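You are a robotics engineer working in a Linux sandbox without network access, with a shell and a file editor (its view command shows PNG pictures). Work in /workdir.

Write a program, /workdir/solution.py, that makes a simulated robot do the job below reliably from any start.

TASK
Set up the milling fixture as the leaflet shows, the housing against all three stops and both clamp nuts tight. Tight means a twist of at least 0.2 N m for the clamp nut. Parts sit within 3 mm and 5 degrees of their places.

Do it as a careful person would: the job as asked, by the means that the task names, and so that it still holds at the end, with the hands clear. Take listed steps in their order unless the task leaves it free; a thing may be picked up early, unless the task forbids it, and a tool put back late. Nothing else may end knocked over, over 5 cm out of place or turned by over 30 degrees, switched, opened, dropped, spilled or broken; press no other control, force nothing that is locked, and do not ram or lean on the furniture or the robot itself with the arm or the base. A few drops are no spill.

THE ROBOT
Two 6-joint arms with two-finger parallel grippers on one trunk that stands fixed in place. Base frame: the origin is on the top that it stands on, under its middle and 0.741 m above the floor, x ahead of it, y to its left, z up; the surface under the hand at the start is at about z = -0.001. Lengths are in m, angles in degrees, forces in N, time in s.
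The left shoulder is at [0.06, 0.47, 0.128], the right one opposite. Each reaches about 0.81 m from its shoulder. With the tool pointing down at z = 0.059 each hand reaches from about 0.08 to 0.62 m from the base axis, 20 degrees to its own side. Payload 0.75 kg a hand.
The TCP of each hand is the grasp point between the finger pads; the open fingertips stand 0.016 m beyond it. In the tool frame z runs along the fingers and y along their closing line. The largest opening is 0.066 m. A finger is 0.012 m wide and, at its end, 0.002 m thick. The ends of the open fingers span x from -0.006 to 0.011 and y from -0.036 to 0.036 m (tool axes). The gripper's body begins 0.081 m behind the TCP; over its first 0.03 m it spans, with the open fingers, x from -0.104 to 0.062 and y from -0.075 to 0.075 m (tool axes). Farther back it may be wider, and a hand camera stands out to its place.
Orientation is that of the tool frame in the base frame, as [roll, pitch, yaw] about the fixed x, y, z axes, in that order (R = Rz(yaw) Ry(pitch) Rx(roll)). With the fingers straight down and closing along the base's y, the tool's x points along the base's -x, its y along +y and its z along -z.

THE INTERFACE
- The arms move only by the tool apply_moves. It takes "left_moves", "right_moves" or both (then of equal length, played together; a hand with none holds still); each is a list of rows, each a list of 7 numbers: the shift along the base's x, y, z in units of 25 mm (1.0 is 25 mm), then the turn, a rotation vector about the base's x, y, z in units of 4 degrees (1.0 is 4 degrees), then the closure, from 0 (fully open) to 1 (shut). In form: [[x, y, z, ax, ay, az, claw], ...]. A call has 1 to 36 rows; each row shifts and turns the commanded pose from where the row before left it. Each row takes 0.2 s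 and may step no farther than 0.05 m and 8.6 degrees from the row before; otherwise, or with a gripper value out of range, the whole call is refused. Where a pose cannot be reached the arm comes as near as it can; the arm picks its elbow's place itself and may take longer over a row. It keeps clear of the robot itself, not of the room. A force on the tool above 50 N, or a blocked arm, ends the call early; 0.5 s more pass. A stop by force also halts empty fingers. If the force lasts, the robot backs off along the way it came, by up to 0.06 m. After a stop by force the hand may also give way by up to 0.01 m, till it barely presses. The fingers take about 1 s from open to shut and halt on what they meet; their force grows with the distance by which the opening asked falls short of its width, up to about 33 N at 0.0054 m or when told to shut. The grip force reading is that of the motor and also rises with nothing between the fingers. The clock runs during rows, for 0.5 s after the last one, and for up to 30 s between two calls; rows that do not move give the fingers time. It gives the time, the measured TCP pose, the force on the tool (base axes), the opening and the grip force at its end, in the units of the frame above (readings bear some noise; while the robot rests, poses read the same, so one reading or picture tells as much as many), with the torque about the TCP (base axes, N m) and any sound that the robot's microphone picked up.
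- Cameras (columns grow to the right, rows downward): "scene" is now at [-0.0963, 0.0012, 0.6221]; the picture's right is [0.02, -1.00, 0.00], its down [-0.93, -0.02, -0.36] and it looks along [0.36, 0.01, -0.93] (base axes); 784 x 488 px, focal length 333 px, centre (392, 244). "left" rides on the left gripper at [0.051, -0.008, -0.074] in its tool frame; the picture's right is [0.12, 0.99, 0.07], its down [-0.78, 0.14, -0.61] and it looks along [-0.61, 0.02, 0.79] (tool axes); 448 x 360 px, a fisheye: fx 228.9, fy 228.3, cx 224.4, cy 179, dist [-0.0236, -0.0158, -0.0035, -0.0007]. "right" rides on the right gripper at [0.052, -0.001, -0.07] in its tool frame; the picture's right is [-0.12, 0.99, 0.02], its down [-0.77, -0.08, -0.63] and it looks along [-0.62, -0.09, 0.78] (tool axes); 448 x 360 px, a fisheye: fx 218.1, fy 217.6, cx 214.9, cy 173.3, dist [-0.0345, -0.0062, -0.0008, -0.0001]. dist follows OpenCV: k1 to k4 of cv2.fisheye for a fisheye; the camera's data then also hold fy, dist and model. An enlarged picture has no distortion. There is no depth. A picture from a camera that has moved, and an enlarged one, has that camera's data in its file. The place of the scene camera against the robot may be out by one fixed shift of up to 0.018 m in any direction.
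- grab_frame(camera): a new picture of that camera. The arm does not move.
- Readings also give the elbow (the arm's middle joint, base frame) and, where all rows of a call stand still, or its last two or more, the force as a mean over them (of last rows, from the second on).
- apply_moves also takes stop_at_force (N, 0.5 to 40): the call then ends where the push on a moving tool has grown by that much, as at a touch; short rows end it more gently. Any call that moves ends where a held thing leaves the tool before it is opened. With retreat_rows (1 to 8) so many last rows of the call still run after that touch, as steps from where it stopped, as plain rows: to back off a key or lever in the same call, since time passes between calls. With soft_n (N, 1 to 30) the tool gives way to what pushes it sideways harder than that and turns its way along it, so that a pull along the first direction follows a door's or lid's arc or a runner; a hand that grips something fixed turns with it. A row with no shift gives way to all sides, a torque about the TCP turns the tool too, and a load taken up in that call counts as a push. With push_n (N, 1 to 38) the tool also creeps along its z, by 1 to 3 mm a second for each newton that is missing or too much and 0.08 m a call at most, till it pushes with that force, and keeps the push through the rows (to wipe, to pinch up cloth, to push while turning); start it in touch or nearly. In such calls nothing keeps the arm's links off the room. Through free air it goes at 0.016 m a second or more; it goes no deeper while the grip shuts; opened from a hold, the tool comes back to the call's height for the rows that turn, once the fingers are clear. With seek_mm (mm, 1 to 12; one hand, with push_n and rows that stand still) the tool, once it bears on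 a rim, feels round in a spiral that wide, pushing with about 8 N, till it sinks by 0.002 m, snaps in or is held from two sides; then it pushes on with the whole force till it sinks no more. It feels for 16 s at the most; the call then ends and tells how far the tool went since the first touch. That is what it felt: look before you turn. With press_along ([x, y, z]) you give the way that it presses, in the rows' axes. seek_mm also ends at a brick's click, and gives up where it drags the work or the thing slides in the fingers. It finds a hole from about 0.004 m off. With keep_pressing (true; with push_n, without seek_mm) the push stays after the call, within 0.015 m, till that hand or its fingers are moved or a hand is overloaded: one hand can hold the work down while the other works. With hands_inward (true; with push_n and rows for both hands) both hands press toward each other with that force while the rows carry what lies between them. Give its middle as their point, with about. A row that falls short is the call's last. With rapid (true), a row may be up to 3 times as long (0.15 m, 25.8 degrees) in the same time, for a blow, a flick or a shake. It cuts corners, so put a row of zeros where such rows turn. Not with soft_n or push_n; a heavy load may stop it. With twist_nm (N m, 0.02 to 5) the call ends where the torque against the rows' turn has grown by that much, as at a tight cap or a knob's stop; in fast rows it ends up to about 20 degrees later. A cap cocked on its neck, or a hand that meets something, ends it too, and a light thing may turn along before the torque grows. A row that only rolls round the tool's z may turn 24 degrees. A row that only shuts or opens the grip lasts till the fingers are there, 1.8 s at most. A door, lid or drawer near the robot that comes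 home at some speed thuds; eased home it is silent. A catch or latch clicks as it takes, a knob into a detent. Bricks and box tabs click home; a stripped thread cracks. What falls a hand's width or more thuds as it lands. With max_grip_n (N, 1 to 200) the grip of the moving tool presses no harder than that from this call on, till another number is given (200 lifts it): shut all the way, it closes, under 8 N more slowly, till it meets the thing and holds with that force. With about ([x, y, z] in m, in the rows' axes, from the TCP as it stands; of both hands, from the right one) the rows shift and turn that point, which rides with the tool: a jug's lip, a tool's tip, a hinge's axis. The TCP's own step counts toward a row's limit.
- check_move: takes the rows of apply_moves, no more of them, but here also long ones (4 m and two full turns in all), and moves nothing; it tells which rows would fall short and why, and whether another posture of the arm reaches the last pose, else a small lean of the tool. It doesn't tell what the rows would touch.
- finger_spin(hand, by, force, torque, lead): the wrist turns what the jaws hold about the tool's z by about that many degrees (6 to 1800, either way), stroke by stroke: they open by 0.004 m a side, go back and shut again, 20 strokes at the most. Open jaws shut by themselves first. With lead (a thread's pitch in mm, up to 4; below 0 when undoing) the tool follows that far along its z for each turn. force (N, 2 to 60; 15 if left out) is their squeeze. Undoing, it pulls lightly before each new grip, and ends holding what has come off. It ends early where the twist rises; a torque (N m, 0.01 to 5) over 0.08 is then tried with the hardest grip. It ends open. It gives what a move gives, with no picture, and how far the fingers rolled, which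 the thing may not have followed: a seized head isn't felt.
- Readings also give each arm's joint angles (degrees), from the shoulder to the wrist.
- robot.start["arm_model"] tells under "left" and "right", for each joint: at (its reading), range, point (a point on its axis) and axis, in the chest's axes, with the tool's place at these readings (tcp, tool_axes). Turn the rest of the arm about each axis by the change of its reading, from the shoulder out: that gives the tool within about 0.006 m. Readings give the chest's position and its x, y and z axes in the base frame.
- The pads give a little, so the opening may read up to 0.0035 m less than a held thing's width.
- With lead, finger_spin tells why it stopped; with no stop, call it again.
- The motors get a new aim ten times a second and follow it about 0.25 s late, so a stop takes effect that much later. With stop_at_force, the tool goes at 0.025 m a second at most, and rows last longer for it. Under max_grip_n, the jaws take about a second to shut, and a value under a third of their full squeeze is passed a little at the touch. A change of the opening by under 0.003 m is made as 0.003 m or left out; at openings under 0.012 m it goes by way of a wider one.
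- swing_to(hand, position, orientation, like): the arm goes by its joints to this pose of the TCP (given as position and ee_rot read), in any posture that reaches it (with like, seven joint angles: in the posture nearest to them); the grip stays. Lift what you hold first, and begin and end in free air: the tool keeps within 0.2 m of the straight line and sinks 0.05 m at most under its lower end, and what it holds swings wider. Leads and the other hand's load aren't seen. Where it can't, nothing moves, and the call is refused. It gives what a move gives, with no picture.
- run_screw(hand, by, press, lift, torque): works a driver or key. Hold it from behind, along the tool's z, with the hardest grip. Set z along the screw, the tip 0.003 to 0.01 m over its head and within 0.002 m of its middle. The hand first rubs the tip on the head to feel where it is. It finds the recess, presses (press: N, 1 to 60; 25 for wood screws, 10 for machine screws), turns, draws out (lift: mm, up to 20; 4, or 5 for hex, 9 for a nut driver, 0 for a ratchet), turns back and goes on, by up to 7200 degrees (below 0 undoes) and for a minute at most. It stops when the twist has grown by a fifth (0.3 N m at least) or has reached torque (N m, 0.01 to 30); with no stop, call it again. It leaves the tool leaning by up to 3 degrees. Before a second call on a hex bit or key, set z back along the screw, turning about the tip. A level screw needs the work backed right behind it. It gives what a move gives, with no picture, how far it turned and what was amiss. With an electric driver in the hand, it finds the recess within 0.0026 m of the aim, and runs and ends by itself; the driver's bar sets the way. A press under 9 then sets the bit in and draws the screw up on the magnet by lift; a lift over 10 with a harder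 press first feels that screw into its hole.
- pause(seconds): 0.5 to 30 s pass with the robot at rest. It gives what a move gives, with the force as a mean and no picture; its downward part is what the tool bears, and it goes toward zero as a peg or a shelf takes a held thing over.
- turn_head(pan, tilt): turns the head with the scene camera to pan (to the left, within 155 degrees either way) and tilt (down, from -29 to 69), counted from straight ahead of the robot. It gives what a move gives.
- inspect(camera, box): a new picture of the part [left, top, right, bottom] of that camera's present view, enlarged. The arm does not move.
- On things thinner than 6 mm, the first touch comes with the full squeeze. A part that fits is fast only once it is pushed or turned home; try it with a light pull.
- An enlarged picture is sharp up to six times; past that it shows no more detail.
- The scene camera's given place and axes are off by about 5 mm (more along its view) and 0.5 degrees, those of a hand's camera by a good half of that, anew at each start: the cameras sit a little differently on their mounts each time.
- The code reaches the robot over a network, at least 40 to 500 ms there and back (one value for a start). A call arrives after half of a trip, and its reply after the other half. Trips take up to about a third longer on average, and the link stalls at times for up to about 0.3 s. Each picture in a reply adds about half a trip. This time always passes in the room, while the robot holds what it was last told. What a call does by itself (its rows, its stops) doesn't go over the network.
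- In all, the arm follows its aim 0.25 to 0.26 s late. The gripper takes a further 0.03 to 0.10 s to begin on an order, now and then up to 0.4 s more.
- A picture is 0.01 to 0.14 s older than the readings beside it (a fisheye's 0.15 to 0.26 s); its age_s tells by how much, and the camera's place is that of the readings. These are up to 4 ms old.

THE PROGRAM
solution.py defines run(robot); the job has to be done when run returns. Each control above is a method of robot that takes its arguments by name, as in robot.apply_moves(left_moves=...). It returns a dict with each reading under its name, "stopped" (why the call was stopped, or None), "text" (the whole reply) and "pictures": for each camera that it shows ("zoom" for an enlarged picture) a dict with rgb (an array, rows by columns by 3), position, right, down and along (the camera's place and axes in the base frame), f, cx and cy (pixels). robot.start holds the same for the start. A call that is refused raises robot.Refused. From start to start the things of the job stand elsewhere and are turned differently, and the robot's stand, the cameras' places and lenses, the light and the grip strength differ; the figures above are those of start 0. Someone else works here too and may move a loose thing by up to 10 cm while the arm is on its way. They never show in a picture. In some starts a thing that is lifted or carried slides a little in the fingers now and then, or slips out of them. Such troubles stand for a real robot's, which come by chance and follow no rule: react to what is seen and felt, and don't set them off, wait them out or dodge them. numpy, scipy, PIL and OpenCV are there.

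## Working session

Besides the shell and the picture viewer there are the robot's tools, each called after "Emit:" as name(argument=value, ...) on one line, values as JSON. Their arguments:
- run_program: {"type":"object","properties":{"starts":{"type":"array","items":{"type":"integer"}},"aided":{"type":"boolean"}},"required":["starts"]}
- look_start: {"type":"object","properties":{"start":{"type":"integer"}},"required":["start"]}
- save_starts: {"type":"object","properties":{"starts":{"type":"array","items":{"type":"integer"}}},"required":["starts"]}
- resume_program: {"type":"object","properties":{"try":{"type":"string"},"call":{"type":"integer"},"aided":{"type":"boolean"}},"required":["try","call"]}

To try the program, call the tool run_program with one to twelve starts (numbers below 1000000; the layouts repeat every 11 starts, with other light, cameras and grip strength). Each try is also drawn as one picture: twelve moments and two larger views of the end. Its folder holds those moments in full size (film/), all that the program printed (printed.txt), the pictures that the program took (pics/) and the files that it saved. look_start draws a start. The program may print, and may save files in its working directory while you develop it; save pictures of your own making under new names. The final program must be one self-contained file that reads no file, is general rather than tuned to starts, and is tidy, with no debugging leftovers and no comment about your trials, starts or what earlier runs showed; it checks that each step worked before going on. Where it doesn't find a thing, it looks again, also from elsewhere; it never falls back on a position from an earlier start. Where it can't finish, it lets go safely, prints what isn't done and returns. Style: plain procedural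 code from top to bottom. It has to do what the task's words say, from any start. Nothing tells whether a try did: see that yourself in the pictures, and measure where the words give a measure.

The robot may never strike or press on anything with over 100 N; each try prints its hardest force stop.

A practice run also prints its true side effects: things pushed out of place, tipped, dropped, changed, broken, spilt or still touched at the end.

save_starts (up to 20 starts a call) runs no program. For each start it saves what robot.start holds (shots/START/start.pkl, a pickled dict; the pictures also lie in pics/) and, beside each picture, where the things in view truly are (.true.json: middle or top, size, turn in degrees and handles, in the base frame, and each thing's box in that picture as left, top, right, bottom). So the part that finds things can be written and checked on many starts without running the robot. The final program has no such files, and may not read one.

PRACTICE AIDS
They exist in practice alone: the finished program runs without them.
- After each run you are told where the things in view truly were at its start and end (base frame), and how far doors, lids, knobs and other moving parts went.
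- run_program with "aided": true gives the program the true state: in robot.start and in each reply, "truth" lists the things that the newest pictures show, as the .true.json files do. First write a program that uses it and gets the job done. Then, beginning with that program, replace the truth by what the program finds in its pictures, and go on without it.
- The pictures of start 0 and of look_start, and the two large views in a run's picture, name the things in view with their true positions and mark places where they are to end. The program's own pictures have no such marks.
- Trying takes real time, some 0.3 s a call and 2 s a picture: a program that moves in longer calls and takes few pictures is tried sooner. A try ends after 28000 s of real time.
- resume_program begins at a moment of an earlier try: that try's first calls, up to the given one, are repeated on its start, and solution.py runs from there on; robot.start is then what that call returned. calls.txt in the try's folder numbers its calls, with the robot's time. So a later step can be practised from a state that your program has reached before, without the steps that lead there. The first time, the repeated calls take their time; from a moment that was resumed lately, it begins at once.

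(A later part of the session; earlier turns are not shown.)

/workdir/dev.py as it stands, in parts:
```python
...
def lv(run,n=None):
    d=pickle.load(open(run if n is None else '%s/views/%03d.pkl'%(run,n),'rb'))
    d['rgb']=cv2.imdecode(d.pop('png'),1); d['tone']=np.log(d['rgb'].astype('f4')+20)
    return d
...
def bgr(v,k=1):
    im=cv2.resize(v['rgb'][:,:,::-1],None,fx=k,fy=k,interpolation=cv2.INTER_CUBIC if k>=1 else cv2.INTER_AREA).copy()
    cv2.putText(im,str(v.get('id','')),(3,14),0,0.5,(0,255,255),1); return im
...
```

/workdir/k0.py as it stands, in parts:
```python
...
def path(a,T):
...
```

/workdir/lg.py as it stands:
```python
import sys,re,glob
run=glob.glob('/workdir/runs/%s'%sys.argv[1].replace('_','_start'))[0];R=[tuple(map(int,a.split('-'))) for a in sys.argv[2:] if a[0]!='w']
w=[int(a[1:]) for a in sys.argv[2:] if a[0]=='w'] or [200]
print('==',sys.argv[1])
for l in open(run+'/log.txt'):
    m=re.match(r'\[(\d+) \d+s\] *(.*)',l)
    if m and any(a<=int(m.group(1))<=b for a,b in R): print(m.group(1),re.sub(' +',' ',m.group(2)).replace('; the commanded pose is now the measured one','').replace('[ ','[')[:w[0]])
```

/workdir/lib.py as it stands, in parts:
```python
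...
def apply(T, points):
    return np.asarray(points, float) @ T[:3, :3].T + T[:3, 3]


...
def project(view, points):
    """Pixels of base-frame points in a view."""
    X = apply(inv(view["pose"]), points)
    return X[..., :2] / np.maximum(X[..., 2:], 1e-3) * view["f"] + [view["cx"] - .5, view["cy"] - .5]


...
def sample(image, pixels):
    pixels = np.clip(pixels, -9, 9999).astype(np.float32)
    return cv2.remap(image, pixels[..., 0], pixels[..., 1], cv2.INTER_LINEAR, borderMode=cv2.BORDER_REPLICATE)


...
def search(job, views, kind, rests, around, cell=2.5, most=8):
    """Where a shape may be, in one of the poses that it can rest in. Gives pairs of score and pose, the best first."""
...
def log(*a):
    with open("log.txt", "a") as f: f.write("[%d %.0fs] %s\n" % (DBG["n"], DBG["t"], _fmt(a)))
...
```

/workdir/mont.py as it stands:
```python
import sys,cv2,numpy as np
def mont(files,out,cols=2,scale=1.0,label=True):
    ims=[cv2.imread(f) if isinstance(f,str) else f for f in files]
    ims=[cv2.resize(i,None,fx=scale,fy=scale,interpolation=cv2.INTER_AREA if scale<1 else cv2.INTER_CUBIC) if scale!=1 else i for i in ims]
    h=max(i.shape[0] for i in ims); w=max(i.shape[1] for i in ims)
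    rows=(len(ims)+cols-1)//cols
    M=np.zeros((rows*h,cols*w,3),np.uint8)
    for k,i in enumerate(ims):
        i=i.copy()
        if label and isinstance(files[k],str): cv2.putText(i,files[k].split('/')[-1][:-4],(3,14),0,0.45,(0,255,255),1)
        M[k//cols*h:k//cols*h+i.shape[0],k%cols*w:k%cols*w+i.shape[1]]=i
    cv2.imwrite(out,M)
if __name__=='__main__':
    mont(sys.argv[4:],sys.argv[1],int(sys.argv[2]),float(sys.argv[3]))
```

```bash
cd /workdir; cat > t28.py <<'EOF'
from dev import *
from lib import *
import re,sys
run=sys.argv[1];first=None;ims=[]
def track(v,ref,J,xy,z,r):
    s=J['scale'];u,w=np.meshgrid(np.arange(-r[0],r[0],.25)+xy[0],np.arange(-r[1],r[1],.25)+xy[1])
    px=project(ref,apply(J['plate'],np.dstack([u,w,0*u+z])*s))
    a,b=(sample(x['tone'][...,0].copy(),px) for x in (ref,v))
    c=cv2.matchTemplate(b,a[14:-14,14:-14],cv2.TM_CCOEFF_NORMED);m=c.max()
    c=cv2.resize(c,None,fx=5,fy=5,interpolation=cv2.INTER_CUBIC);i,j=np.unravel_index(c.argmax(),c.shape)
    return (np.array([j,i])-72)/20,m
for l in open(run+'/log.txt'):
    m=re.search(r'peek (\d+) (.*)',l)
    if not m: continue
    v=lv(run,int(m.group(1)))
    if m.group(2).startswith('stroke -0.'): ref=v;J=v['job'];print('--')
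    T=[track(v,ref,J,*a) for a in (((22,0),42,(18,22)),((82,48),0,(12,12)),((82,-48),28,(26,18)),((115,0),54,(18,18)))]
    print(m.group(1),'%-12s'%m.group(2),*['%s %.2f'%(t.round(1),c) for t,c in T]);ims.append(bgr(v,.6))
mont(ims[-6:],'v/a.png',3)
EOF
python3 t28.py runs/026_start21 | tail -14
```

```text
--
876 stroke -0.7  [0. 0.] 1.00 [0. 0.] 1.00 [0. 0.] 1.00 [0. 0.] 1.00
891 stroke -1.8  [ 0.1 -0.1] 0.99 [0. 0.] 1.00 [0. 0.] 1.00 [0. 0.] 1.00
904 stroke -2.9  [ 0.2 -0.2] 1.00 [0. 0.] 1.00 [0. 0.] 1.00 [0. 0.] 1.00
917 stroke -4.0  [ 0.3 -0.4] 1.00 [0. 0.] 1.00 [0. 0.] 1.00 [0. 0.] 1.00
932 stroke -5.1  [ 0.4 -0.4] 0.99 [0. 0.] 1.00 [0. 0.] 1.00 [0. 0.] 1.00
946 stroke -6.2  [ 0.5 -0.4] 0.99 [0. 0.] 1.00 [0. 0.] 1.00 [0. 0.] 1.00
960 stroke -7.3  [ 0.6 -0.6] 0.99 [0. 0.] 1.00 [0. 0.] 1.00 [0. 0.] 1.00
973 stroke -7.5  [ 0.6 -0.6] 0.99 [0. 0.] 1.00 [0. 0.] 1.00 [0. 0.] 1.00
986 bite 0.24    [ 0.7 -0.6] 0.99 [0. 0.] 1.00 [0. 0.] 1.00 [0. 0.] 1.00
988 bite 0.40    [ 0.7 -0.6] 0.99 [0. 0.] 1.00 [0. 0.] 1.00 [0. 0.] 1.00
990 bite 0.54    [ 0.7 -0.6] 0.99 [ 0. -0.] 1.00 [0. 0.] 1.00 [0. 0.] 1.00
992 bite 0.36    [ 0.7 -0.6] 0.99 [0. 0.] 1.00 [0. 0.] 1.00 [0. 0.] 1.00
994 bite 0.49    [ 0.7 -0.6] 0.99 [0. 0.] 1.00 [0. 0.] 1.00 [0. 0.] 1.00
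```

View /workdir/v/a.png

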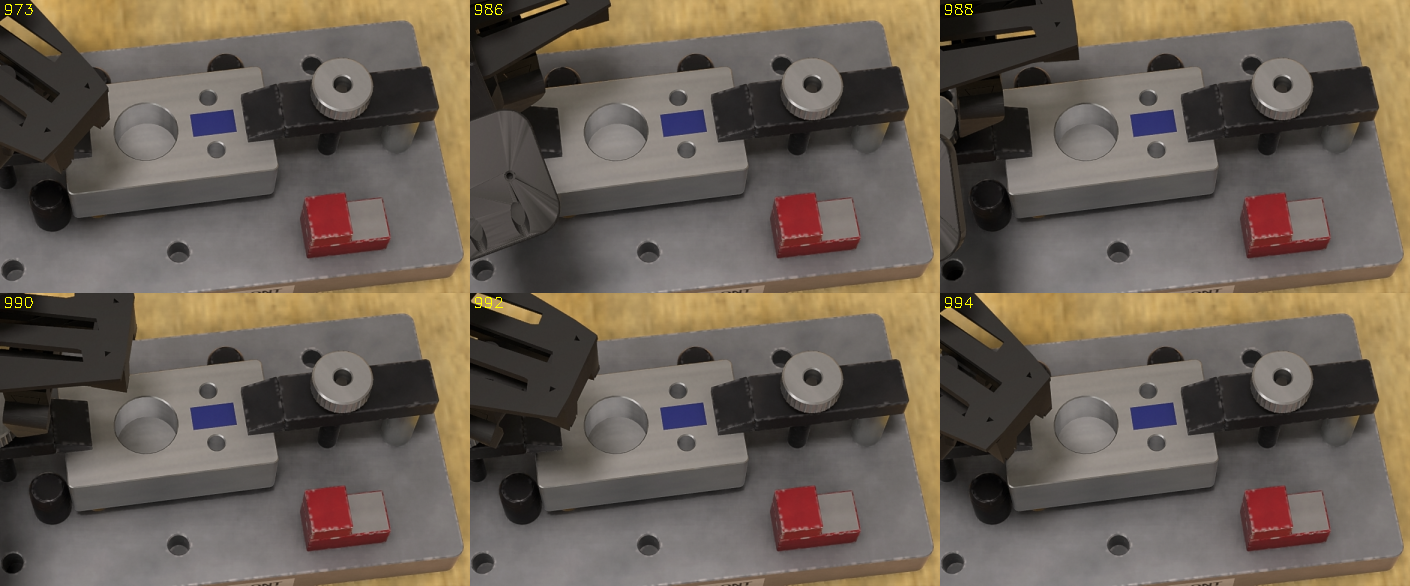

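```bash
cd /workdir; python3 - <<'EOF'
import re,glob,numpy as np
for d in sorted(glob.glob('runs/024_start*')):
    T=[];out=[]
    txt=open(d+'/log.txt').read()
    for m in re.finditer(r'stroke (\d+) aim \S+ \S+ \[([^\]]*)\] \[([^\]]*)\]',txt):
        t=[float(x) for x in m.group(2).split()]
        if int(m.group(1))==len(t)+1: T.append([[0],[],[]])
        T[-1][0]+=t;T[-1][1].append(len(t));T[-1][2]+=[float(x) for x in m.group(3).split()]
    for t,n,o in T:
        t=np.array(t);i=np.argmax(t>.19);out.append('%d %s n%d off%.1f'%(i,t[i:],n[0],max(o)))
    print(d[-2:],re.findall(r'len (\S+)',txt)[-1],' | '.join(out))
EOF
```

```text
14 273.17 44 [0.3  0.38 0.16 0.29 0.37] n7 off1.7 | 46 [0.4  0.25 0.37 0.36 0.28] n7 off1.9
15 261.76 36 [0.31 0.52 0.68] n7 off1.2 | 36 [0.31 0.43 0.59 0.76] n7 off1.7
16 279.33 44 [0.24 0.36 0.18 0.29 0.38 0.19 0.29] n7 off1.1 | 44 [0.23 0.34 0.29 0.2  0.22 0.31 0.2  0.23 0.3  0.13 0.25 0.34 0.17 0.26
 0.4  0.25 0.38 0.12 0.2  0.33 0.11 0.26 0.33 0.15 0.29 0.27 0.17 0.31
 0.34 0.17 0.29 0.29] n7 off3.6
17 299.51 46 [0.22 0.34 0.42 0.47 0.47] n7 off1.5 | 46 [0.27 0.28 0.51 0.45 0.5 ] n7 off1.4
18 269.00 45 [0.22 0.39 0.3  0.24 0.23 0.37 0.18 0.23 0.38 0.11 0.29 0.35 0.16 0.32] n7 off1.8 | 47 [0.22 0.2  0.31 0.25 0.39 0.16 0.27] n7 off1.8
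19 297.25 44 [0.26 0.36 0.17 0.37 0.18 0.29 0.39] n7 off2.0 | 45 [0.32 0.33 0.36 0.19 0.34] n7 off1.4
20 258.91 
21 298.20 52 [0.24 0.35 0.54 0.39 0.49] n7 off1.8 | 55 [0.5  0.38 0.51 0.38] n7 off2.0
22 268.88 49 [0.39 0.45 0.49 0.32] n7 off0.8 | 46 [0.2  0.3  0.41 0.45 0.45] n7 off1.6
23 288.01 46 [0.27 0.45 0.5  0.46 0.41] n7 off1.8 | 44 [0.25 0.47 0.43 0.44 0.41] n7 off1.1
24 264.75 
```

```bash
cd /workdir && python3 lg.py 024_20 536-552 w170; python3 lg.py 024_24 590-613 w170 | tail -8; python3 lg.py 024_18 512-527 575-583 w170 | grep -v refused; python3 lg.py 024_19 109-118 w170; python3 lg.py 024_16 586-598 w170 | grep -v refused
```

```text
== 024_20
539 plate 0.68 [-0.28 0.2 -0.03] 0.06 z 0.02
540 look strap 0.26 [0.64 -2.28 0.03] 0.45 
540 TROUBLE strap [(False, 25.5), (False, 33.0)]
543 plate from the head 0.67 [0.1 0.16 0. ]
549 . survey strap 0.43 [180.56 -90.16 14.99] -261.06 z [0. 0. 1.] True
549 . survey strap 0.38 [-73.75 24.8 -5.37] -185.52 z [0. 0. 1.] False
549 . survey strap 0.35 [-73.75 24.8 -5.37] -185.52 z [0. 0. 1.] False
549 . survey strap 0.35 [-89.21 25.79 -5.37] -5.53 z [0. 0. 1.] False
549 . survey strap 0.35 [-55.91 23.55 -5.37] -5.61 z [0. 0. 1.] False
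549 . survey strap 0.33 [-115.56 27.4 -5.37] -1.81 z [0. 0. 1.] False
549 . survey strap 0.32 [4.43 20.67 -5.37] -183.63 z [0. 0. 1.] False
549 . survey strap 0.32 [-89.21 25.79 -5.37] -5.53 z [0. 0. 1.] False
549 . survey strap 0.32 [-106.04 26.98 -5.37] -185.60 z [0. 0. 1.] False
549 . survey strap 0.32 [-42.63 22.53 -5.37] -182.07 z [0. 0. 1.] False
549 . survey strap 0.32 [-55.91 23.55 -5.37] -5.61 z [0. 0. 1.] False
549 . survey strap 0.29 [-106.04 26.98 -5.37] -185.60 z [0. 0. 1.] False
549 . survey strap 0.29 [-42.63 22.53 -5.37] -182.07 z [0. 0. 1.] False
549 . survey strap 0.26 [14.29 18.34 -5.37] -6.31 z [0. 0. 1.] False
549 checkpoint 549
552 NO PLAN strap 0 86
552 TROUBLE strap [(False, 25.5), (False, 33.0)]
== 024_24
591 plate 0.71 [0.55 -0.05 0.28] -0.09 z 0.01
592 look strap 0.64 [-0.51 0.55 -0.13] 0.07 
592 placed strap [-0.43 0.55 -0.34] 0.31
592 placed strap [-0.43 0.55 -0.34] 0.31
592 checkpoint 592
613 NO PLAN nut 120 7
613 TROUBLE nut [(False, 36.8), (False, 37.0)]
== 024_18
513 plan strap [-3.63 -210.58 -4.79] -> [-82 0 42 0] ('right', 0, 0, 180) cost 3.93 [104. 11. 124. 1. 45. -12.] [73. 39. 69. 1. 73. -15.]
516 look strap 0.07 [-10.69 -11.76 -0.01] -4.47 
516 TROUBLE strap [(False, 26.0), (False, 36.900000000000006)]
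519 plate from the head 0.78 [-0.26 -0.26 0. ]
525 . survey strap 0.61 [6.95 -308.27 -4.79] -60.01 z [0. 0. 1.] True
525 . survey strap 0.41 [-69.6 18.05 -4.79] -0.34 z [0. 0. 1.] False
525 . survey strap 0.38 [-69.6 18.05 -4.79] -0.34 z [0. 0. 1.] False
525 . survey strap 0.35 [-25.07 15.78 -4.79] -180.24 z [0. 0. 1.] False
525 . survey strap 0.35 [-69.95 19.36 -4.79] -188.55 z [0. 0. 1.] False
525 . survey strap 0.34 [-32.05 15.78 -4.79] -0.16 z [0. 0. 1.] False
525 . survey strap 0.32 [-25.07 15.78 -4.79] -180.24 z [0. 0. 1.] False
525 . survey strap 0.32 [-69.95 19.36 -4.79] -188.55 z [0. 0. 1.] False
525 . survey strap 0.31 [-32.05 15.78 -4.79] -0.16 z [0. 0. 1.] False
525 . survey strap 0.31 [4.24 15.61 -4.79] -0.34 z [0. 0. 1.] False
525 . survey strap 0.28 [4.24 15.61 -4.79] -0.34 z [0. 0. 1.] False
525 . survey strap 0.24 [4.58 19.84 -4.79] -171.87 z [0. 0. 1.] False
525 . survey strap 0.21 [4.58 19.84 -4.79] -171.87 z [0. 0. 1.] False
525 checkpoint 525
527 plan strap [6.95 -308.27 -4.79] -> [-82 0 42 0] ('right', 0, 0, 180) cost 4.14 [108. -6. 143. 1. 43. -10.] [73. 39. 69. 1. 72. -15.]
578 plan strap [187.08 -518.17 -4.79] -> [82 0 42 180] ('right', 20, 36, 0) cost 21.37 [-55. 15. 132. 20. 67. 19.] [73. 39. 77. -9. 99. -14.]
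581 look strap 0.67 [0.06 0.14 0. ] -0.27 
582 STOP right , approached as far as the arm can: row 2 (row 2: the arm would meet the robot's body; short by 0.005 m and 0.0 degrees)
582 TROUBLE strap [(False, 26.0), (False, 36.7)]
583 STOP right , approached as far as the arm can: row 1 (row 1: the arm would meet the robot's body; short by 0.029 m and 0.0 degrees)
== 024_19
109 plan rest pad [170.83 353.49 13.41] -> [-38. -18. 0. 0.] ('left', 0, 0, 0) cost 8.90 [-44. -12. 143. -4. 51. 46.] [-72. 34. 86. -4. 62. 77.]
112 look rest pad 0.77 [0.27 2.16 0.05] 0.00 
114 look rest pad 0.79 [0.12 -0.25 0.11] 0.00 
114 . settled 0 [-0.14 -1.18] -0.62 tilt [0.21 0.06 0.33]
115 STOP left , approached as far as the arm can: row 4 (row 4: the arm would meet the robot's body; short by 0.004 m and 0.0 degrees)
118 TROUBLE rest pad [(False, 31.6), (False, 66.0)]
== 024_16
587 plan nut [59.12 221.88 -4.67] -> [-92.29 -139.63 -22. 0. ] ('left', 0, 0, 0) cost 10.53 [-89. 8. 128. -1. 44. -42.] [-86. 29. 98. -1. 54. -92.]
590 look nut 0.02 [7.03 8.79 0. ] 0.00 
590 TROUBLE nut [(False, 41.7), (False, 37.5)]
593 plate from the head 0.71 [0.21 -0.23 0. ]
```

```bash
cd /workdir && python3 lg.py 024_20 505-535 w150 | cut -c1-150| grep -v "\. held\|refused"; python3 - <<'EOF'
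from dev import *
R='runs/024_start20'
ids=[int(os.path.basename(f)[:-4]) for f in glob.glob(R+'/views/*.pkl')]
ids=sorted(i for i in ids if 520<=i<=540)[-4:]
ims=[bgr(lv(R,n),.85) for n in ids]
ims+=[cv2.resize(bgr(lv(R,543))[100:400,330:630],(381,381)),cv2.resize(bgr(lv(R,545))[:,150:638],(381,381))]
mont(ims,'v/a.png',3)
EOF
```

```text
== 024_20
506 plan strap [2.18 -312.17 -5.37] -> [82 0 42 180] ('right', 0, 0, 180) cost 5.56 [110. -6. 143. -2. 44. 4.] [76. 25. 92. -2. 65. 160.]
506 . travel (200, 0) 17.19 14
509 look strap 0.66 [0.15 -0.44 -0.24] 0.26 
511 look strap 0.71 [0. 0.3 -0.19] -0.09 
513 . settled 2 [0.44 -0.96] 1.09 tilt [0.26 -0.34 -0.22]
515 . settled 1 [-0.22 0.81] 0.26 tilt [0.08 -0.64 0.1 ]
516 gripped -0.29 [0.17 0.22 0.2 -0.08 0.64 -0.1 ] [0.4 -2.1 -0.1]
517 held 0.67 [0.15 -0.09 -0.01 0. -0.01 0.05] 
522 held 0.71 [0.01 0.01 0.04 -0. -0.01 0.09] 
523 plate 0.75 [-0.06 -0.43 -0.3 ] 0.05 z 0.12
525 held 0.71 [0. -0.01 -0.03 -0. 0.01 0.05] 
526 plate 0.80 [0.26 -0.25 -0.07] -0.04 z 0.05
529 . settled 3 [0.22 0.26] 0.07 tilt [-0.34 0.54 -0.26]
530 . feel [-0.63 1.11 19.19] 2.31 [-0.6 -2. -0.3]
531 . feel [0.67 -0.21 15.58] 1.73 [0.4 -1.9 -0.5]
532 . home [0.82 1.76 9.1 ] [-2. -3.7 19. ]
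533 . home [0.9 1.85 8.98] [-1.7 -7.9 25.1]
534 . home [0.83 2.14 8.71] [-3.1 -10.7 29.2]
```

View /workdir/v/a.png

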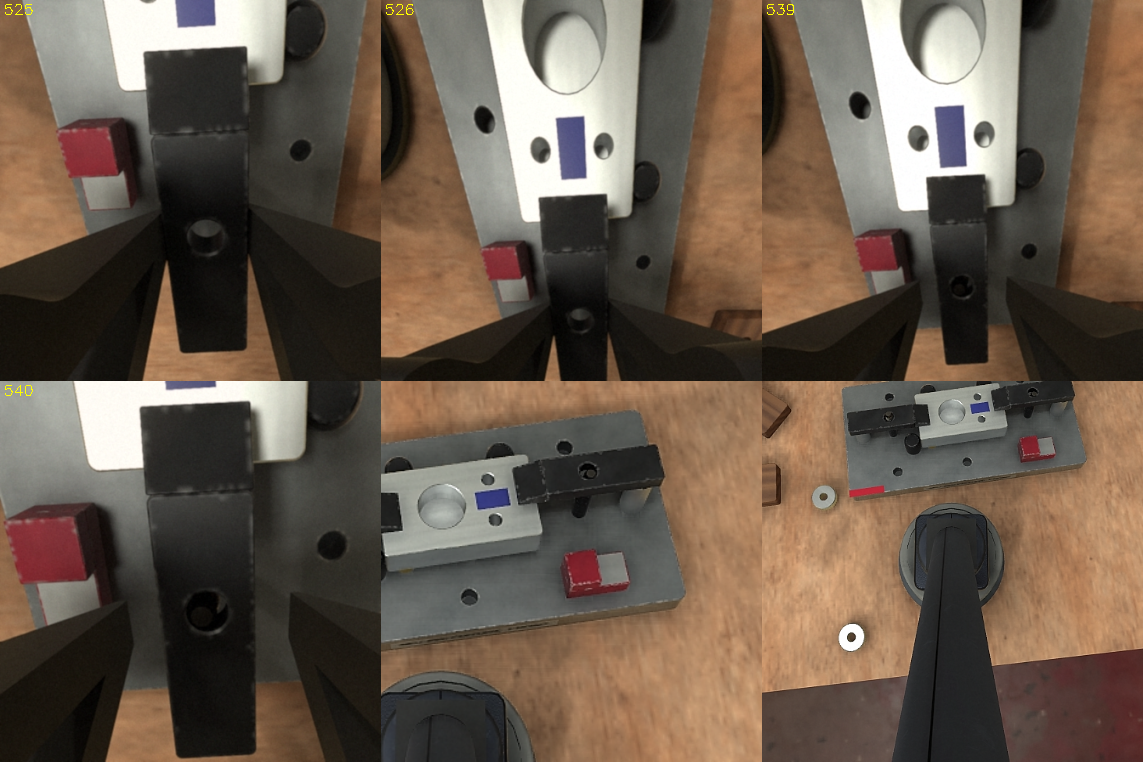

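```bash
cd /workdir && wc -l src/*.py && ls
```

```text
   72 src/a_base.py
  145 src/b_shapes.py
  216 src/c_arm.py
  146 src/d_cam.py
   88 src/dbg.py
  143 src/e_match.py
   84 src/f_world.py
   81 src/g_calib.py
  164 src/h_survey.py
  169 src/i_plan.py
  110 src/j_look.py
  173 src/k_handle.py
   65 src/l_nut.py
  154 src/z_main.py
 1810 total
__pycache__
build.py
chk.py
dev.py
e.py
e1.py
e2.py
e3.py
ed.py
ev.sh
k0.py
lg.py
lib.py
mont.py
obs.pkl
pics
resume.txt
runs
shots
solution.py
src
src_021
start0
t1.py
t10.py
t11.py
t12.py
t13.py
t14.py
t15.py
t16.py
t17.py
t18.py
t19.py
t2.py
t20.py
t21.py
t22.py
t23.py
t24.py
t25.py
t26.py
t27.py
t28.py
t3.py
t4.py
t5.py
t6.py
t7.py
t8.py
t9.py
v
v0.py
x1.py
x2.py
x3.py
x4.py
x5.py
x6.py
```

```bash
cd /workdir && cat src/z_main.py src/l_nut.py
```

```text
# ---------------------------------------------------------------- the job

def measure_robot(job, pan, tilt):
    """Find the plate from the head and measure both arms against it. Tells whether that worked."""
    job["robot"].turn_head(pan=pan, tilt=tilt)
    job["lens"] = job["robot"].grab_frame(camera="scene")["pictures"]["scene"]
    job["camera"] = given_camera(job["lens"])
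    view = scene_view(job, box_corners((20, -290, 14), (380, 290, 14)) + [0, 8 * pan, 0])
    seen = sight_plate(view, pose((200, 8 * pan, 14), rot_z(-90)), 1, (290, 180), 180)
    if not seen:
        return False
    job["first plate"], job["sight"] = view["pose"] @ inv(seen[0]), (seen[0], sight_weight(seen[1]))
    for arm in job["arms"]:
        arm["sights"] = []
    job.pop("fit", None)
    misfit = adjust(job)
    job["grey"] = plate_grey(job, dict(view, pose=job["camera"]))
    job["arms"][1]["wall"] = find_wall(job)
    find_leaflet(job)
    for arm in job["arms"]:
        for sight in CALIBRATION_VIEWS:
            look_at_plate(job, arm, *sight)
            if len(arm["sights"]) == 1 or sight is CALIBRATION_VIEWS[-1]:
                misfit = adjust(job)
        park(job, arm)
    return misfit < 2 and all(len(arm["sights"]) >= 5 for arm in job["arms"])


def get_ready(job):
    """Measure the robot and find the parts. Tells whether the work can begin."""
    for arm in job["arms"]:
        move(arm, [shifted(tool_pose(arm), UP * 20), parking_pose(arm)], rest=2)
        look_at_fingers(arm)
    if not any(measure_robot(job, pan, tilt) for pan, tilt in ((0, 66), (0, 63), (12, 66), (-12, 66))):
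        return False
    find_leaflet(job)
    survey(job, table_views(job))
    return True


def next_part(job, kind, seat):
    """The part that is on its way to a seat, or else of the loose ones of its kind the one toward the seat's side."""
    loose = [thing for thing in job["things"] if thing["kind"] == kind and not thing["done"]]
    begun = [arm["held"] for arm in job["arms"] if arm["held"]] or [thing for thing in loose if thing["meant for"] == seat]
    rank = sorted(step[1] for step in open_steps(job) if step[0] == kind).index(seat)
    loose = begun or sorted(loose, key=lambda thing: -thing["pose"][1, 3])[:rank + 1]
    return loose[-1] if loose else None


def look_round(job, step):
    """See anew where the plate and the loose parts are: from the head and, if the step's part is lacking, from the hands."""
    for arm in job["arms"]:
        park(job, arm)
    find_plate(job)
    views = table_views(job)
    for thing in job["things"]:
        if not thing["done"] and all(arm["held"] is not thing for arm in job["arms"]):
            around = [body for body in bodies(job, thing, racks=False) if body[0] is not MAST]
            if seen_at(job, views, thing["kind"], thing["pose"], around)[0] < .3:
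                log("LOST", thing["kind"], thing["pose"][:3, 3])  #DBG
                forget(job, thing)
    survey(job, views, step)
    if step[0] in lacking(job):
        log("HAND VIEWS")  #DBG
        survey(job, hand_table_views(job) or views, step)


def sits_right(job, thing, seat):
    off = inv(seat_pose(job, seat)) @ thing["pose"]
    turn = 0 if SHAPES[thing["kind"]]["round"] else heading(off[:, 0])
    if not near_seat(job, thing, seat):
        return False
    log("placed", thing["kind"], off[:3, 3], turn)  #DBG
    if thing["kind"] == "housing":
        gaps = apply(off, HOLES[3:6]) - HOLES[3:6]
        return max(-gaps[0, 1], -gaps[1, 1], gaps[2, 0]) < .3 + .15 * job["presses"] and norm(off[:2, 3]) < 3
    return thing["kind"] == "nut" or norm(off[:3, 3]) < 2.5 and abs(turn) < 3


def advance(job, thing, seat):
    """Carry a part to its seat or to a stopover, unless it sits right already. Tells whether that went as planned."""
    thing["meant for"] = seat
    carry = plan_carry(job, thing, seat)
    if not carry:
        forget(job, thing)
        job["doubted"].append(thing["pose"])
        return False
    arm = carry["arm"]
    make_way(job, arm)
    if not (arm["held"] or approach(job, thing, carry) and (sits_right(job, thing, seat) or take_hold(job, thing, carry))):
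        job["failed"].append(carry["from"]["pose"] @ carry["grip"])
        return False
    if arm["held"] and not put_down(job, thing, carry):
        job["failed"] += [carry["to"]["pose"] @ carry["grip"]] * int(holding(job, arm, thing["kind"]))
        return False
    if sits_right(job, thing, seat):
        thing["seat"] = seat
        thing["done"] = thing["kind"] != "nut" or tighten(job, thing, carry)
    return True


def recover(job, step, stuck):
    """After a mishap: note a part that has left the fingers, put one back that won't go in, and look round."""
    for arm in job["arms"]:
        if arm["held"] and not holding(job, arm, arm["held"]["kind"]):
            forget(job, arm["held"])
            arm["held"], job["checked"] = None, False
        elif arm["held"] and stuck:
            put_back(job, arm)
    look_round(job, step)


def work(job):
    """Take the leaflet's steps in their order. Before a nut goes on, the parts that it will clamp are checked again."""
    tries = dict.fromkeys(STEPS, 0)
    while open_steps(job) and max(tries.values()) < 12:
        step = kind, seat = open_steps(job)[0]
        held = any(arm["held"] for arm in job["arms"])
        if kind == "nut" and not job["checked"] and not held:
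            job["checked"] = True
            clamped = [nut[0] for nut in job["twists"]]
            for thing in job["things"]:
                if thing["kind"] == "housing" and not clamped or thing["kind"] == "strap" and thing["seat"][0] not in clamped:
                    thing["done"] = False
            continue
        checkpoint(job)  #DBG
        tries[step] += 1
        thing = next_part(job, kind, seat)
        if not (thing and advance(job, thing, seat)):
            log("TROUBLE", kind, [(bool(arm["held"]), arm["width"]) for arm in job["arms"]])  #DBG
            tries[step] += 3 * (not thing)
            recover(job, step, held)


def run(robot):
    robot = Spy(robot)  #DBG
    job = {"robot": robot, "things": [], "racks": [], "failed": [], "doubted": [], "twists": {}, "presses": 0, "checked": False}
    if restore(job): work(job); return finish(job)  #DBG
    job["arms"] = [make_arm(robot, side) for side in ("left", "right")]
    if get_ready(job):
        work(job)
        finish(job)
    else:
        print("Not done: the fixture's plate could not be found and measured.")


def finish(job):
    for arm in job["arms"]:
        if arm["held"]:
            put_back(job, arm)
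        park(job, arm)
    for kind, seat in open_steps(job):
        print(f"Not done: the {kind} at ({seat[0]:.0f}, {seat[1]:.0f}) mm on the plate.")
    final_report(job); gap_report(job)  #DBG
# ---------------------------------------------------------------- the nuts

def stroke_from_here(job, carry, height):
    """Tool poses that turn the held nut clockwise as far as there is room, down its thread from a height over the seat."""
    arm, seat = carry["arm"], seat_pose(job, carry["seat"])
    goals = [seat @ spin @ arm["grip"] for spin in carry["stroke"]]
    rolls = [joints_for(arm, T)[5] - arm["joints"][5] for T in goals]
    return [shifted(T, UP * (height - PITCH * job["scale"] * roll / 360)) for T, roll in zip(goals, rolls) if roll > 5]


def start_nut(job, carry):
    """Turn the nut that rests on its stud and try it with a light pull. Tells whether its thread took."""
    arm, seat = carry["arm"], seat_pose(job, carry["seat"])
    move(arm, stroke_from_here(job, carry, held_height(arm, seat) - 2.5), touching=True, twist_nm=MOST_TWIST)
    here, height = tool_pose(arm), held_height(arm, seat)
    for rise in (1, 2.5, 4, 5.5):
        move(arm, [shifted(here, UP * rise)], touching=True)
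        trace("pull", held_height(arm, seat), arm["force"], near_truth(seat))  #DBG
        if held_height(arm, seat) > height + 1.5:
            log("MISSED nut", height)  #DBG
            return not move(arm, [shifted(here, UP * 12)], 3, rest=1, stop_at_force=18)
        if rise > 2 and arm["force"][2] < -10:
            break
    return True


def grip_anew(job, carry, height):
    """Open, turn back and take the nut again. Tells whether the hand holds it."""
    arm, seat = carry["arm"], seat_pose(job, carry["seat"])
    move(arm, [shifted(tool_pose(arm), UP * .5)], touching=True)
    set_opening(arm, opening(job, "nut", 14))
    arm["grip"] = shifted(grip_pose(job, "nut", 0, 0), UP * 2)
    goals = [shifted(seat @ spin @ arm["grip"], UP * height) for spin in carry["stroke"]]
    move(arm, [shifted(T, UP) for T in goals[:0:-1] if joints_for(arm, T)[5] < arm["joints"][5]] + goals[:1], rest=1)
    settle(arm, goals[0], (1.2, 1.4))
    set_opening(arm, 0)
    return holding(job, arm, "nut")


def tighten(job, nut, carry):
    """Run the nut down, in short bites once it bears, till it has stood the twist several times. Tells whether it has."""
    def gained():
        return np.array(twists) - min(np.median(twists[:9]), .12)

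    arm, seat = carry["arm"], seat_pose(job, carry["seat"])
    twists, tight = job["twists"].setdefault(carry["seat"], [0.0]), False
    for _ in range(30):
        height = -min(NUT_TRAVEL, PITCH * (.4 + len(twists) / 8.4)) * job["scale"]
        if tight or len(twists) > 120 or not grip_anew(job, carry, height):
            break
        goals = stroke_from_here(job, carry, held_height(arm, seat))
        offs = []  #DBG
        while goals and not tight:
            count = 1 if gained()[-2:].max() > TIGHT / 2 else 3
            free = move(arm, goals[:count], touching=True, twist_nm=MOST_TWIST)
            stalled = "torque grew" in (arm["reply"]["stopped"] or "")
            twists.append(MOST_TWIST if stalled else arm["reply"][arm["side"] + "_torque"][2])
            tight = (gained()[-6:] > TIGHT).sum() >= 4 or (gained()[-2:] > 2 * TIGHT).all()
            astray = norm((tool_pose(arm) @ inv(arm["grip"]) - seat)[:2, 3])
            offs.append(astray)  #DBG
            goals = goals[count:] if free and astray < (2.5 if gained()[-1] > TIGHT / 2 else 4) else []
        trace("stroke", len(twists), "aim %.1f" % height, held_height(arm, seat), np.array(twists[-len(offs):]), np.round(offs, 1), near_truth(seat))  #DBG
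    let_go(job, arm, "nut")
    nut["pose"] = shifted(seat, UP * height)
    return tight
```

```bash
cd /workdir && cat src/k_handle.py
```

```text
# ---------------------------------------------------------------- taking and seating a part

OFF_THE_STOPS = np.array([2.5, -2.5, 0])


def holding(job, arm, kind):
    return -5 < arm["width"] - SHAPES[kind]["width"] * job["scale"] < 2


def back_off(arm, height):
    move(arm, [shifted(tool_pose(arm), UP * 14)], 5, touching=True)
    return move(arm, [shifted(tool_pose(arm), UP * (height - 14))], 15, rest=2)


def depth_of(job, kind, T, tool):
    """How far the fingertips are under the top of a part."""
    return apply(T, SHAPES[kind]["corners"] * job["scale"])[:, 2].max() - apply(tool, FINGERTIPS)[2] + 5 * abs(tool[2, 0])


def near_seat(job, thing, seat):
    return upright(thing["pose"]) and norm((thing["pose"] - seat_pose(job, seat))[:3, 3]) < 12


def approach(job, thing, carry):
    """Take the open hand close over a part and look at it. Tells whether it is there."""
    arm, kind, seat = carry["arm"], thing["kind"], thing["meant for"]
    thing["pose"] = carry["from"]["pose"]
    depth = depth_of(job, kind, thing["pose"], thing["pose"] @ carry["grip"])
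    arm["claw"] = 1 - opening(job, kind, 14) / WIDEST
    return (travel(job, arm, shifted(thing["pose"] @ carry["grip"], UP * (depth + 30))) and look_at(job, arm, thing, 12)
            and move(arm, [shifted(thing["pose"] @ carry["grip"], UP * (depth + 8))], 10, rest=2)
            and (not near_seat(job, thing, seat) or look_at_seat(job, arm, seat)) and look_at(job, arm, thing, 4))


def take_hold(job, thing, carry):
    """Grip the part under the hand. Tells whether the hand then holds it."""
    arm, kind = carry["arm"], thing["kind"]
    grasp = thing["pose"] @ carry["grip"]
    depth = depth_of(job, kind, thing["pose"], grasp)
    if (settle(arm, shifted(grasp, UP * (depth + 6)), (1.2, 4))
            and move(arm, [shifted(grasp, UP * 2.5)], 5, stop_at_force=18) and settle(arm, grasp, (.8, .9))):
        set_opening(arm, 0)
        log("gripped", arm["width"] - SHAPES[kind]["width"] * job["scale"], to_vector(inv(grasp) @ tool_pose(arm)), arm["force"])  #DBG
    if arm["claw"] < 1 or not holding(job, arm, kind):
        set_opening(arm, opening(job, kind, 14))
        back_off(arm, depth + 25)
        return False
    slip = to_vector(inv(grasp) @ tool_pose(arm))
    arm.update(held=thing, hold=carry["from"], grip=carry["grip"] @ from_vector(slip * [1, 0, 1, 0, 1, 0]))
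    look_at_held(job, arm, resting=True)
    return True


def lead_in(job, kind, seat):
    """How high over its seat a part meets the hole or the stud that guides it."""
    if seat[2] < 0 or kind == "housing":
        return 0
    return job["scale"] * (SHANK_LENGTH if SHAPES[kind]["pegged"] else STUD_TOP - seat[2])


def held_height(arm, goal):
    return (tool_pose(arm) @ inv(arm["grip"]) - goal)[2, 3]


def feel_down(arm, goal, height):
    """Lower the held part till it touches or has sunk to a height over its goal."""
    aim = dipped(arm, tool_pose(arm), 4)
    for _ in range(8):
        aim = dipped(arm, aim, 3)
        moved = move(arm, [aim], 4, touching=True)
        trace("feel", (tool_pose(arm) @ inv(arm["grip"]) - goal)[:3, 3], (tool_pose(arm) - aim)[2, 3], arm["force"])  #DBG
        if not moved or held_height(arm, goal) < height or (tool_pose(arm) - aim)[2, 3] + arm["force"][2] / 2 > 7:
            return


def push_home(arm, goal):
    """Press a part that has entered straight down to its seat."""
    for beyond in (1.5, 4, 7):
        aim = shifted(tool_pose(arm), -UP * (held_height(arm, goal) + beyond))
        aim[:2, 3] = (aim + goal @ arm["grip"])[:2, 3] / 2
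        move(arm, [aim], 4, touching=True, stop_at_force=22)
        trace("home", (tool_pose(arm) @ inv(arm["grip"]) - goal)[:3, 3], arm["force"])  #DBG
        if held_height(arm, goal) < .8:
            return


def bring_down(job, carry):
    """Lift the held part, take it over its seat and lower it there, still in the fingers. Tells whether it went in."""
    arm, seat = carry["arm"], carry["seat"]
    kind = arm["held"]["kind"]
    entry = lead_in(job, kind, seat)
    hover = 22 if kind == "housing" else entry + 10
    spin = shifted(carry["spin"], OFF_THE_STOPS * (kind == "housing"))
    back_off(arm, 30)
    drop_hook(job, arm, 0)  #DBG
    if not (holding(job, arm, kind) and travel(job, arm, shifted(seat_pose(job, seat) @ spin @ arm["grip"], UP * (entry + 30)))):
        return False
    drop_hook(job, arm, 1)  #DBG
    for attempt in range(7):
        if not (holding(job, arm, kind) and look_at_held(job, arm) and (seat[2] < 0 or look_at_seat(job, arm, seat))):
            return False
        goal = seat_pose(job, seat) @ spin
        if attempt == 0:
            move(arm, [shifted(goal @ arm["grip"], UP * hover)], 8, rest=2)
            continue
        aside = rot_z(heading(tool_pose(arm)[:, 1]) + (0, 0, 0, 90, 270, 0, 180)[attempt])[:, 0] * (attempt > 2)
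        over = dipped(arm, shifted(goal @ arm["grip"], UP * (entry - .5) + aside), -5)
        end = apply(inv(arm["grip"]), -UP * entry * SHAPES[kind]["pegged"])
        if kind == "housing":
            settle(arm, shifted(goal @ arm["grip"], UP * 19), (1, 3), end)
            move(arm, [shifted(over, UP * 2)], 5, stop_at_force=18)
        settle(arm, over, (.45 if entry else 1, 2.2), end, sunk=7)
        if kind == "nut" and entry:
            feel_down(arm, goal, -NUT_TRAVEL)
            if start_nut(job, carry):
                return holding(job, arm, kind)
        else:
            feel_down(arm, goal, entry - 3 if entry else -4)
            if entry and held_height(arm, goal) < entry - 2:
                push_home(arm, goal)
            if held_height(arm, goal) < max(3, entry / 2):
                return holding(job, arm, kind)
        log("MISSED", attempt, held_height(arm, goal))  #DBG
        move(arm, [shifted(tool_pose(arm), UP * 7), shifted(goal @ arm["grip"], UP * hover)], 5, rest=2)
    return False


def press_to_stops(job, arm, seat):
    """Slide the held housing along its pads to the stops, then push it into their corner with the front finger alone."""
    def press(*beyond):
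        move(arm, [shifted(goal, job["plate"][:3, :3] @ beyond)], 2, rest=1, touching=True)
        trace("press", to_vector(inv(job["plate"]) @ tool_pose(arm) @ inv(arm["grip"])), arm["force"] @ job["plate"][:3, :3], arm["width"])  #DBG

    goal = seat_pose(job, seat) @ arm["grip"]
    goal[2, 3] = tool_pose(arm)[2, 3]
    press(2, 2, -1.5)
    press(-2.5, 3, -1.5)
    set_opening(arm, opening(job, "housing", 6))
    press(-3.5, 7.5, 0)
    press(-3, 0, 0)
    job["presses"] += 1


def let_go(job, arm, kind):
    """Take the strain off the hand, open it and draw it up."""
    here = tool_pose(arm)
    move(arm, [here], touching=True)
    set_opening(arm, opening(job, kind, 11))
    arm["held"] = None
    back_off(arm, depth_of(job, kind, here @ inv(arm["grip"]), here) + 12)


def put_down(job, thing, carry):
    """Seat the held part, let go of it and look at it. Tells whether it is there."""
    arm, seat, kind = carry["arm"], carry["seat"], thing["kind"]
    pressing = kind == "housing" and seat == thing["meant for"]
    if not (pressing and near_seat(job, thing, seat) or bring_down(job, carry)):
        return False
    if pressing:
        press_to_stops(job, arm, seat)
    let_go(job, arm, kind)
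    thing["pose"], thing["seat"] = seat_pose(job, seat), seat if seat[2] >= 0 else None
    return (seat[2] < 0 or look_at_seat(job, arm, seat)) and look_at(job, arm, thing, 5)


def put_back(job, arm):
    """Set the held part down where it was taken from."""
    thing = arm["held"]
    goal = thing["pose"] @ arm["grip"]
    if any(travel(job, arm, shifted(goal, UP * 45)) for _ in range(3)):
        settle(arm, shifted(goal, UP * 26), (.6, 3))
    move(arm, [shifted(tool_pose(arm), UP * (goal - tool_pose(arm))[2, 3])], 4, stop_at_force=15)
    let_go(job, arm, thing["kind"])
```

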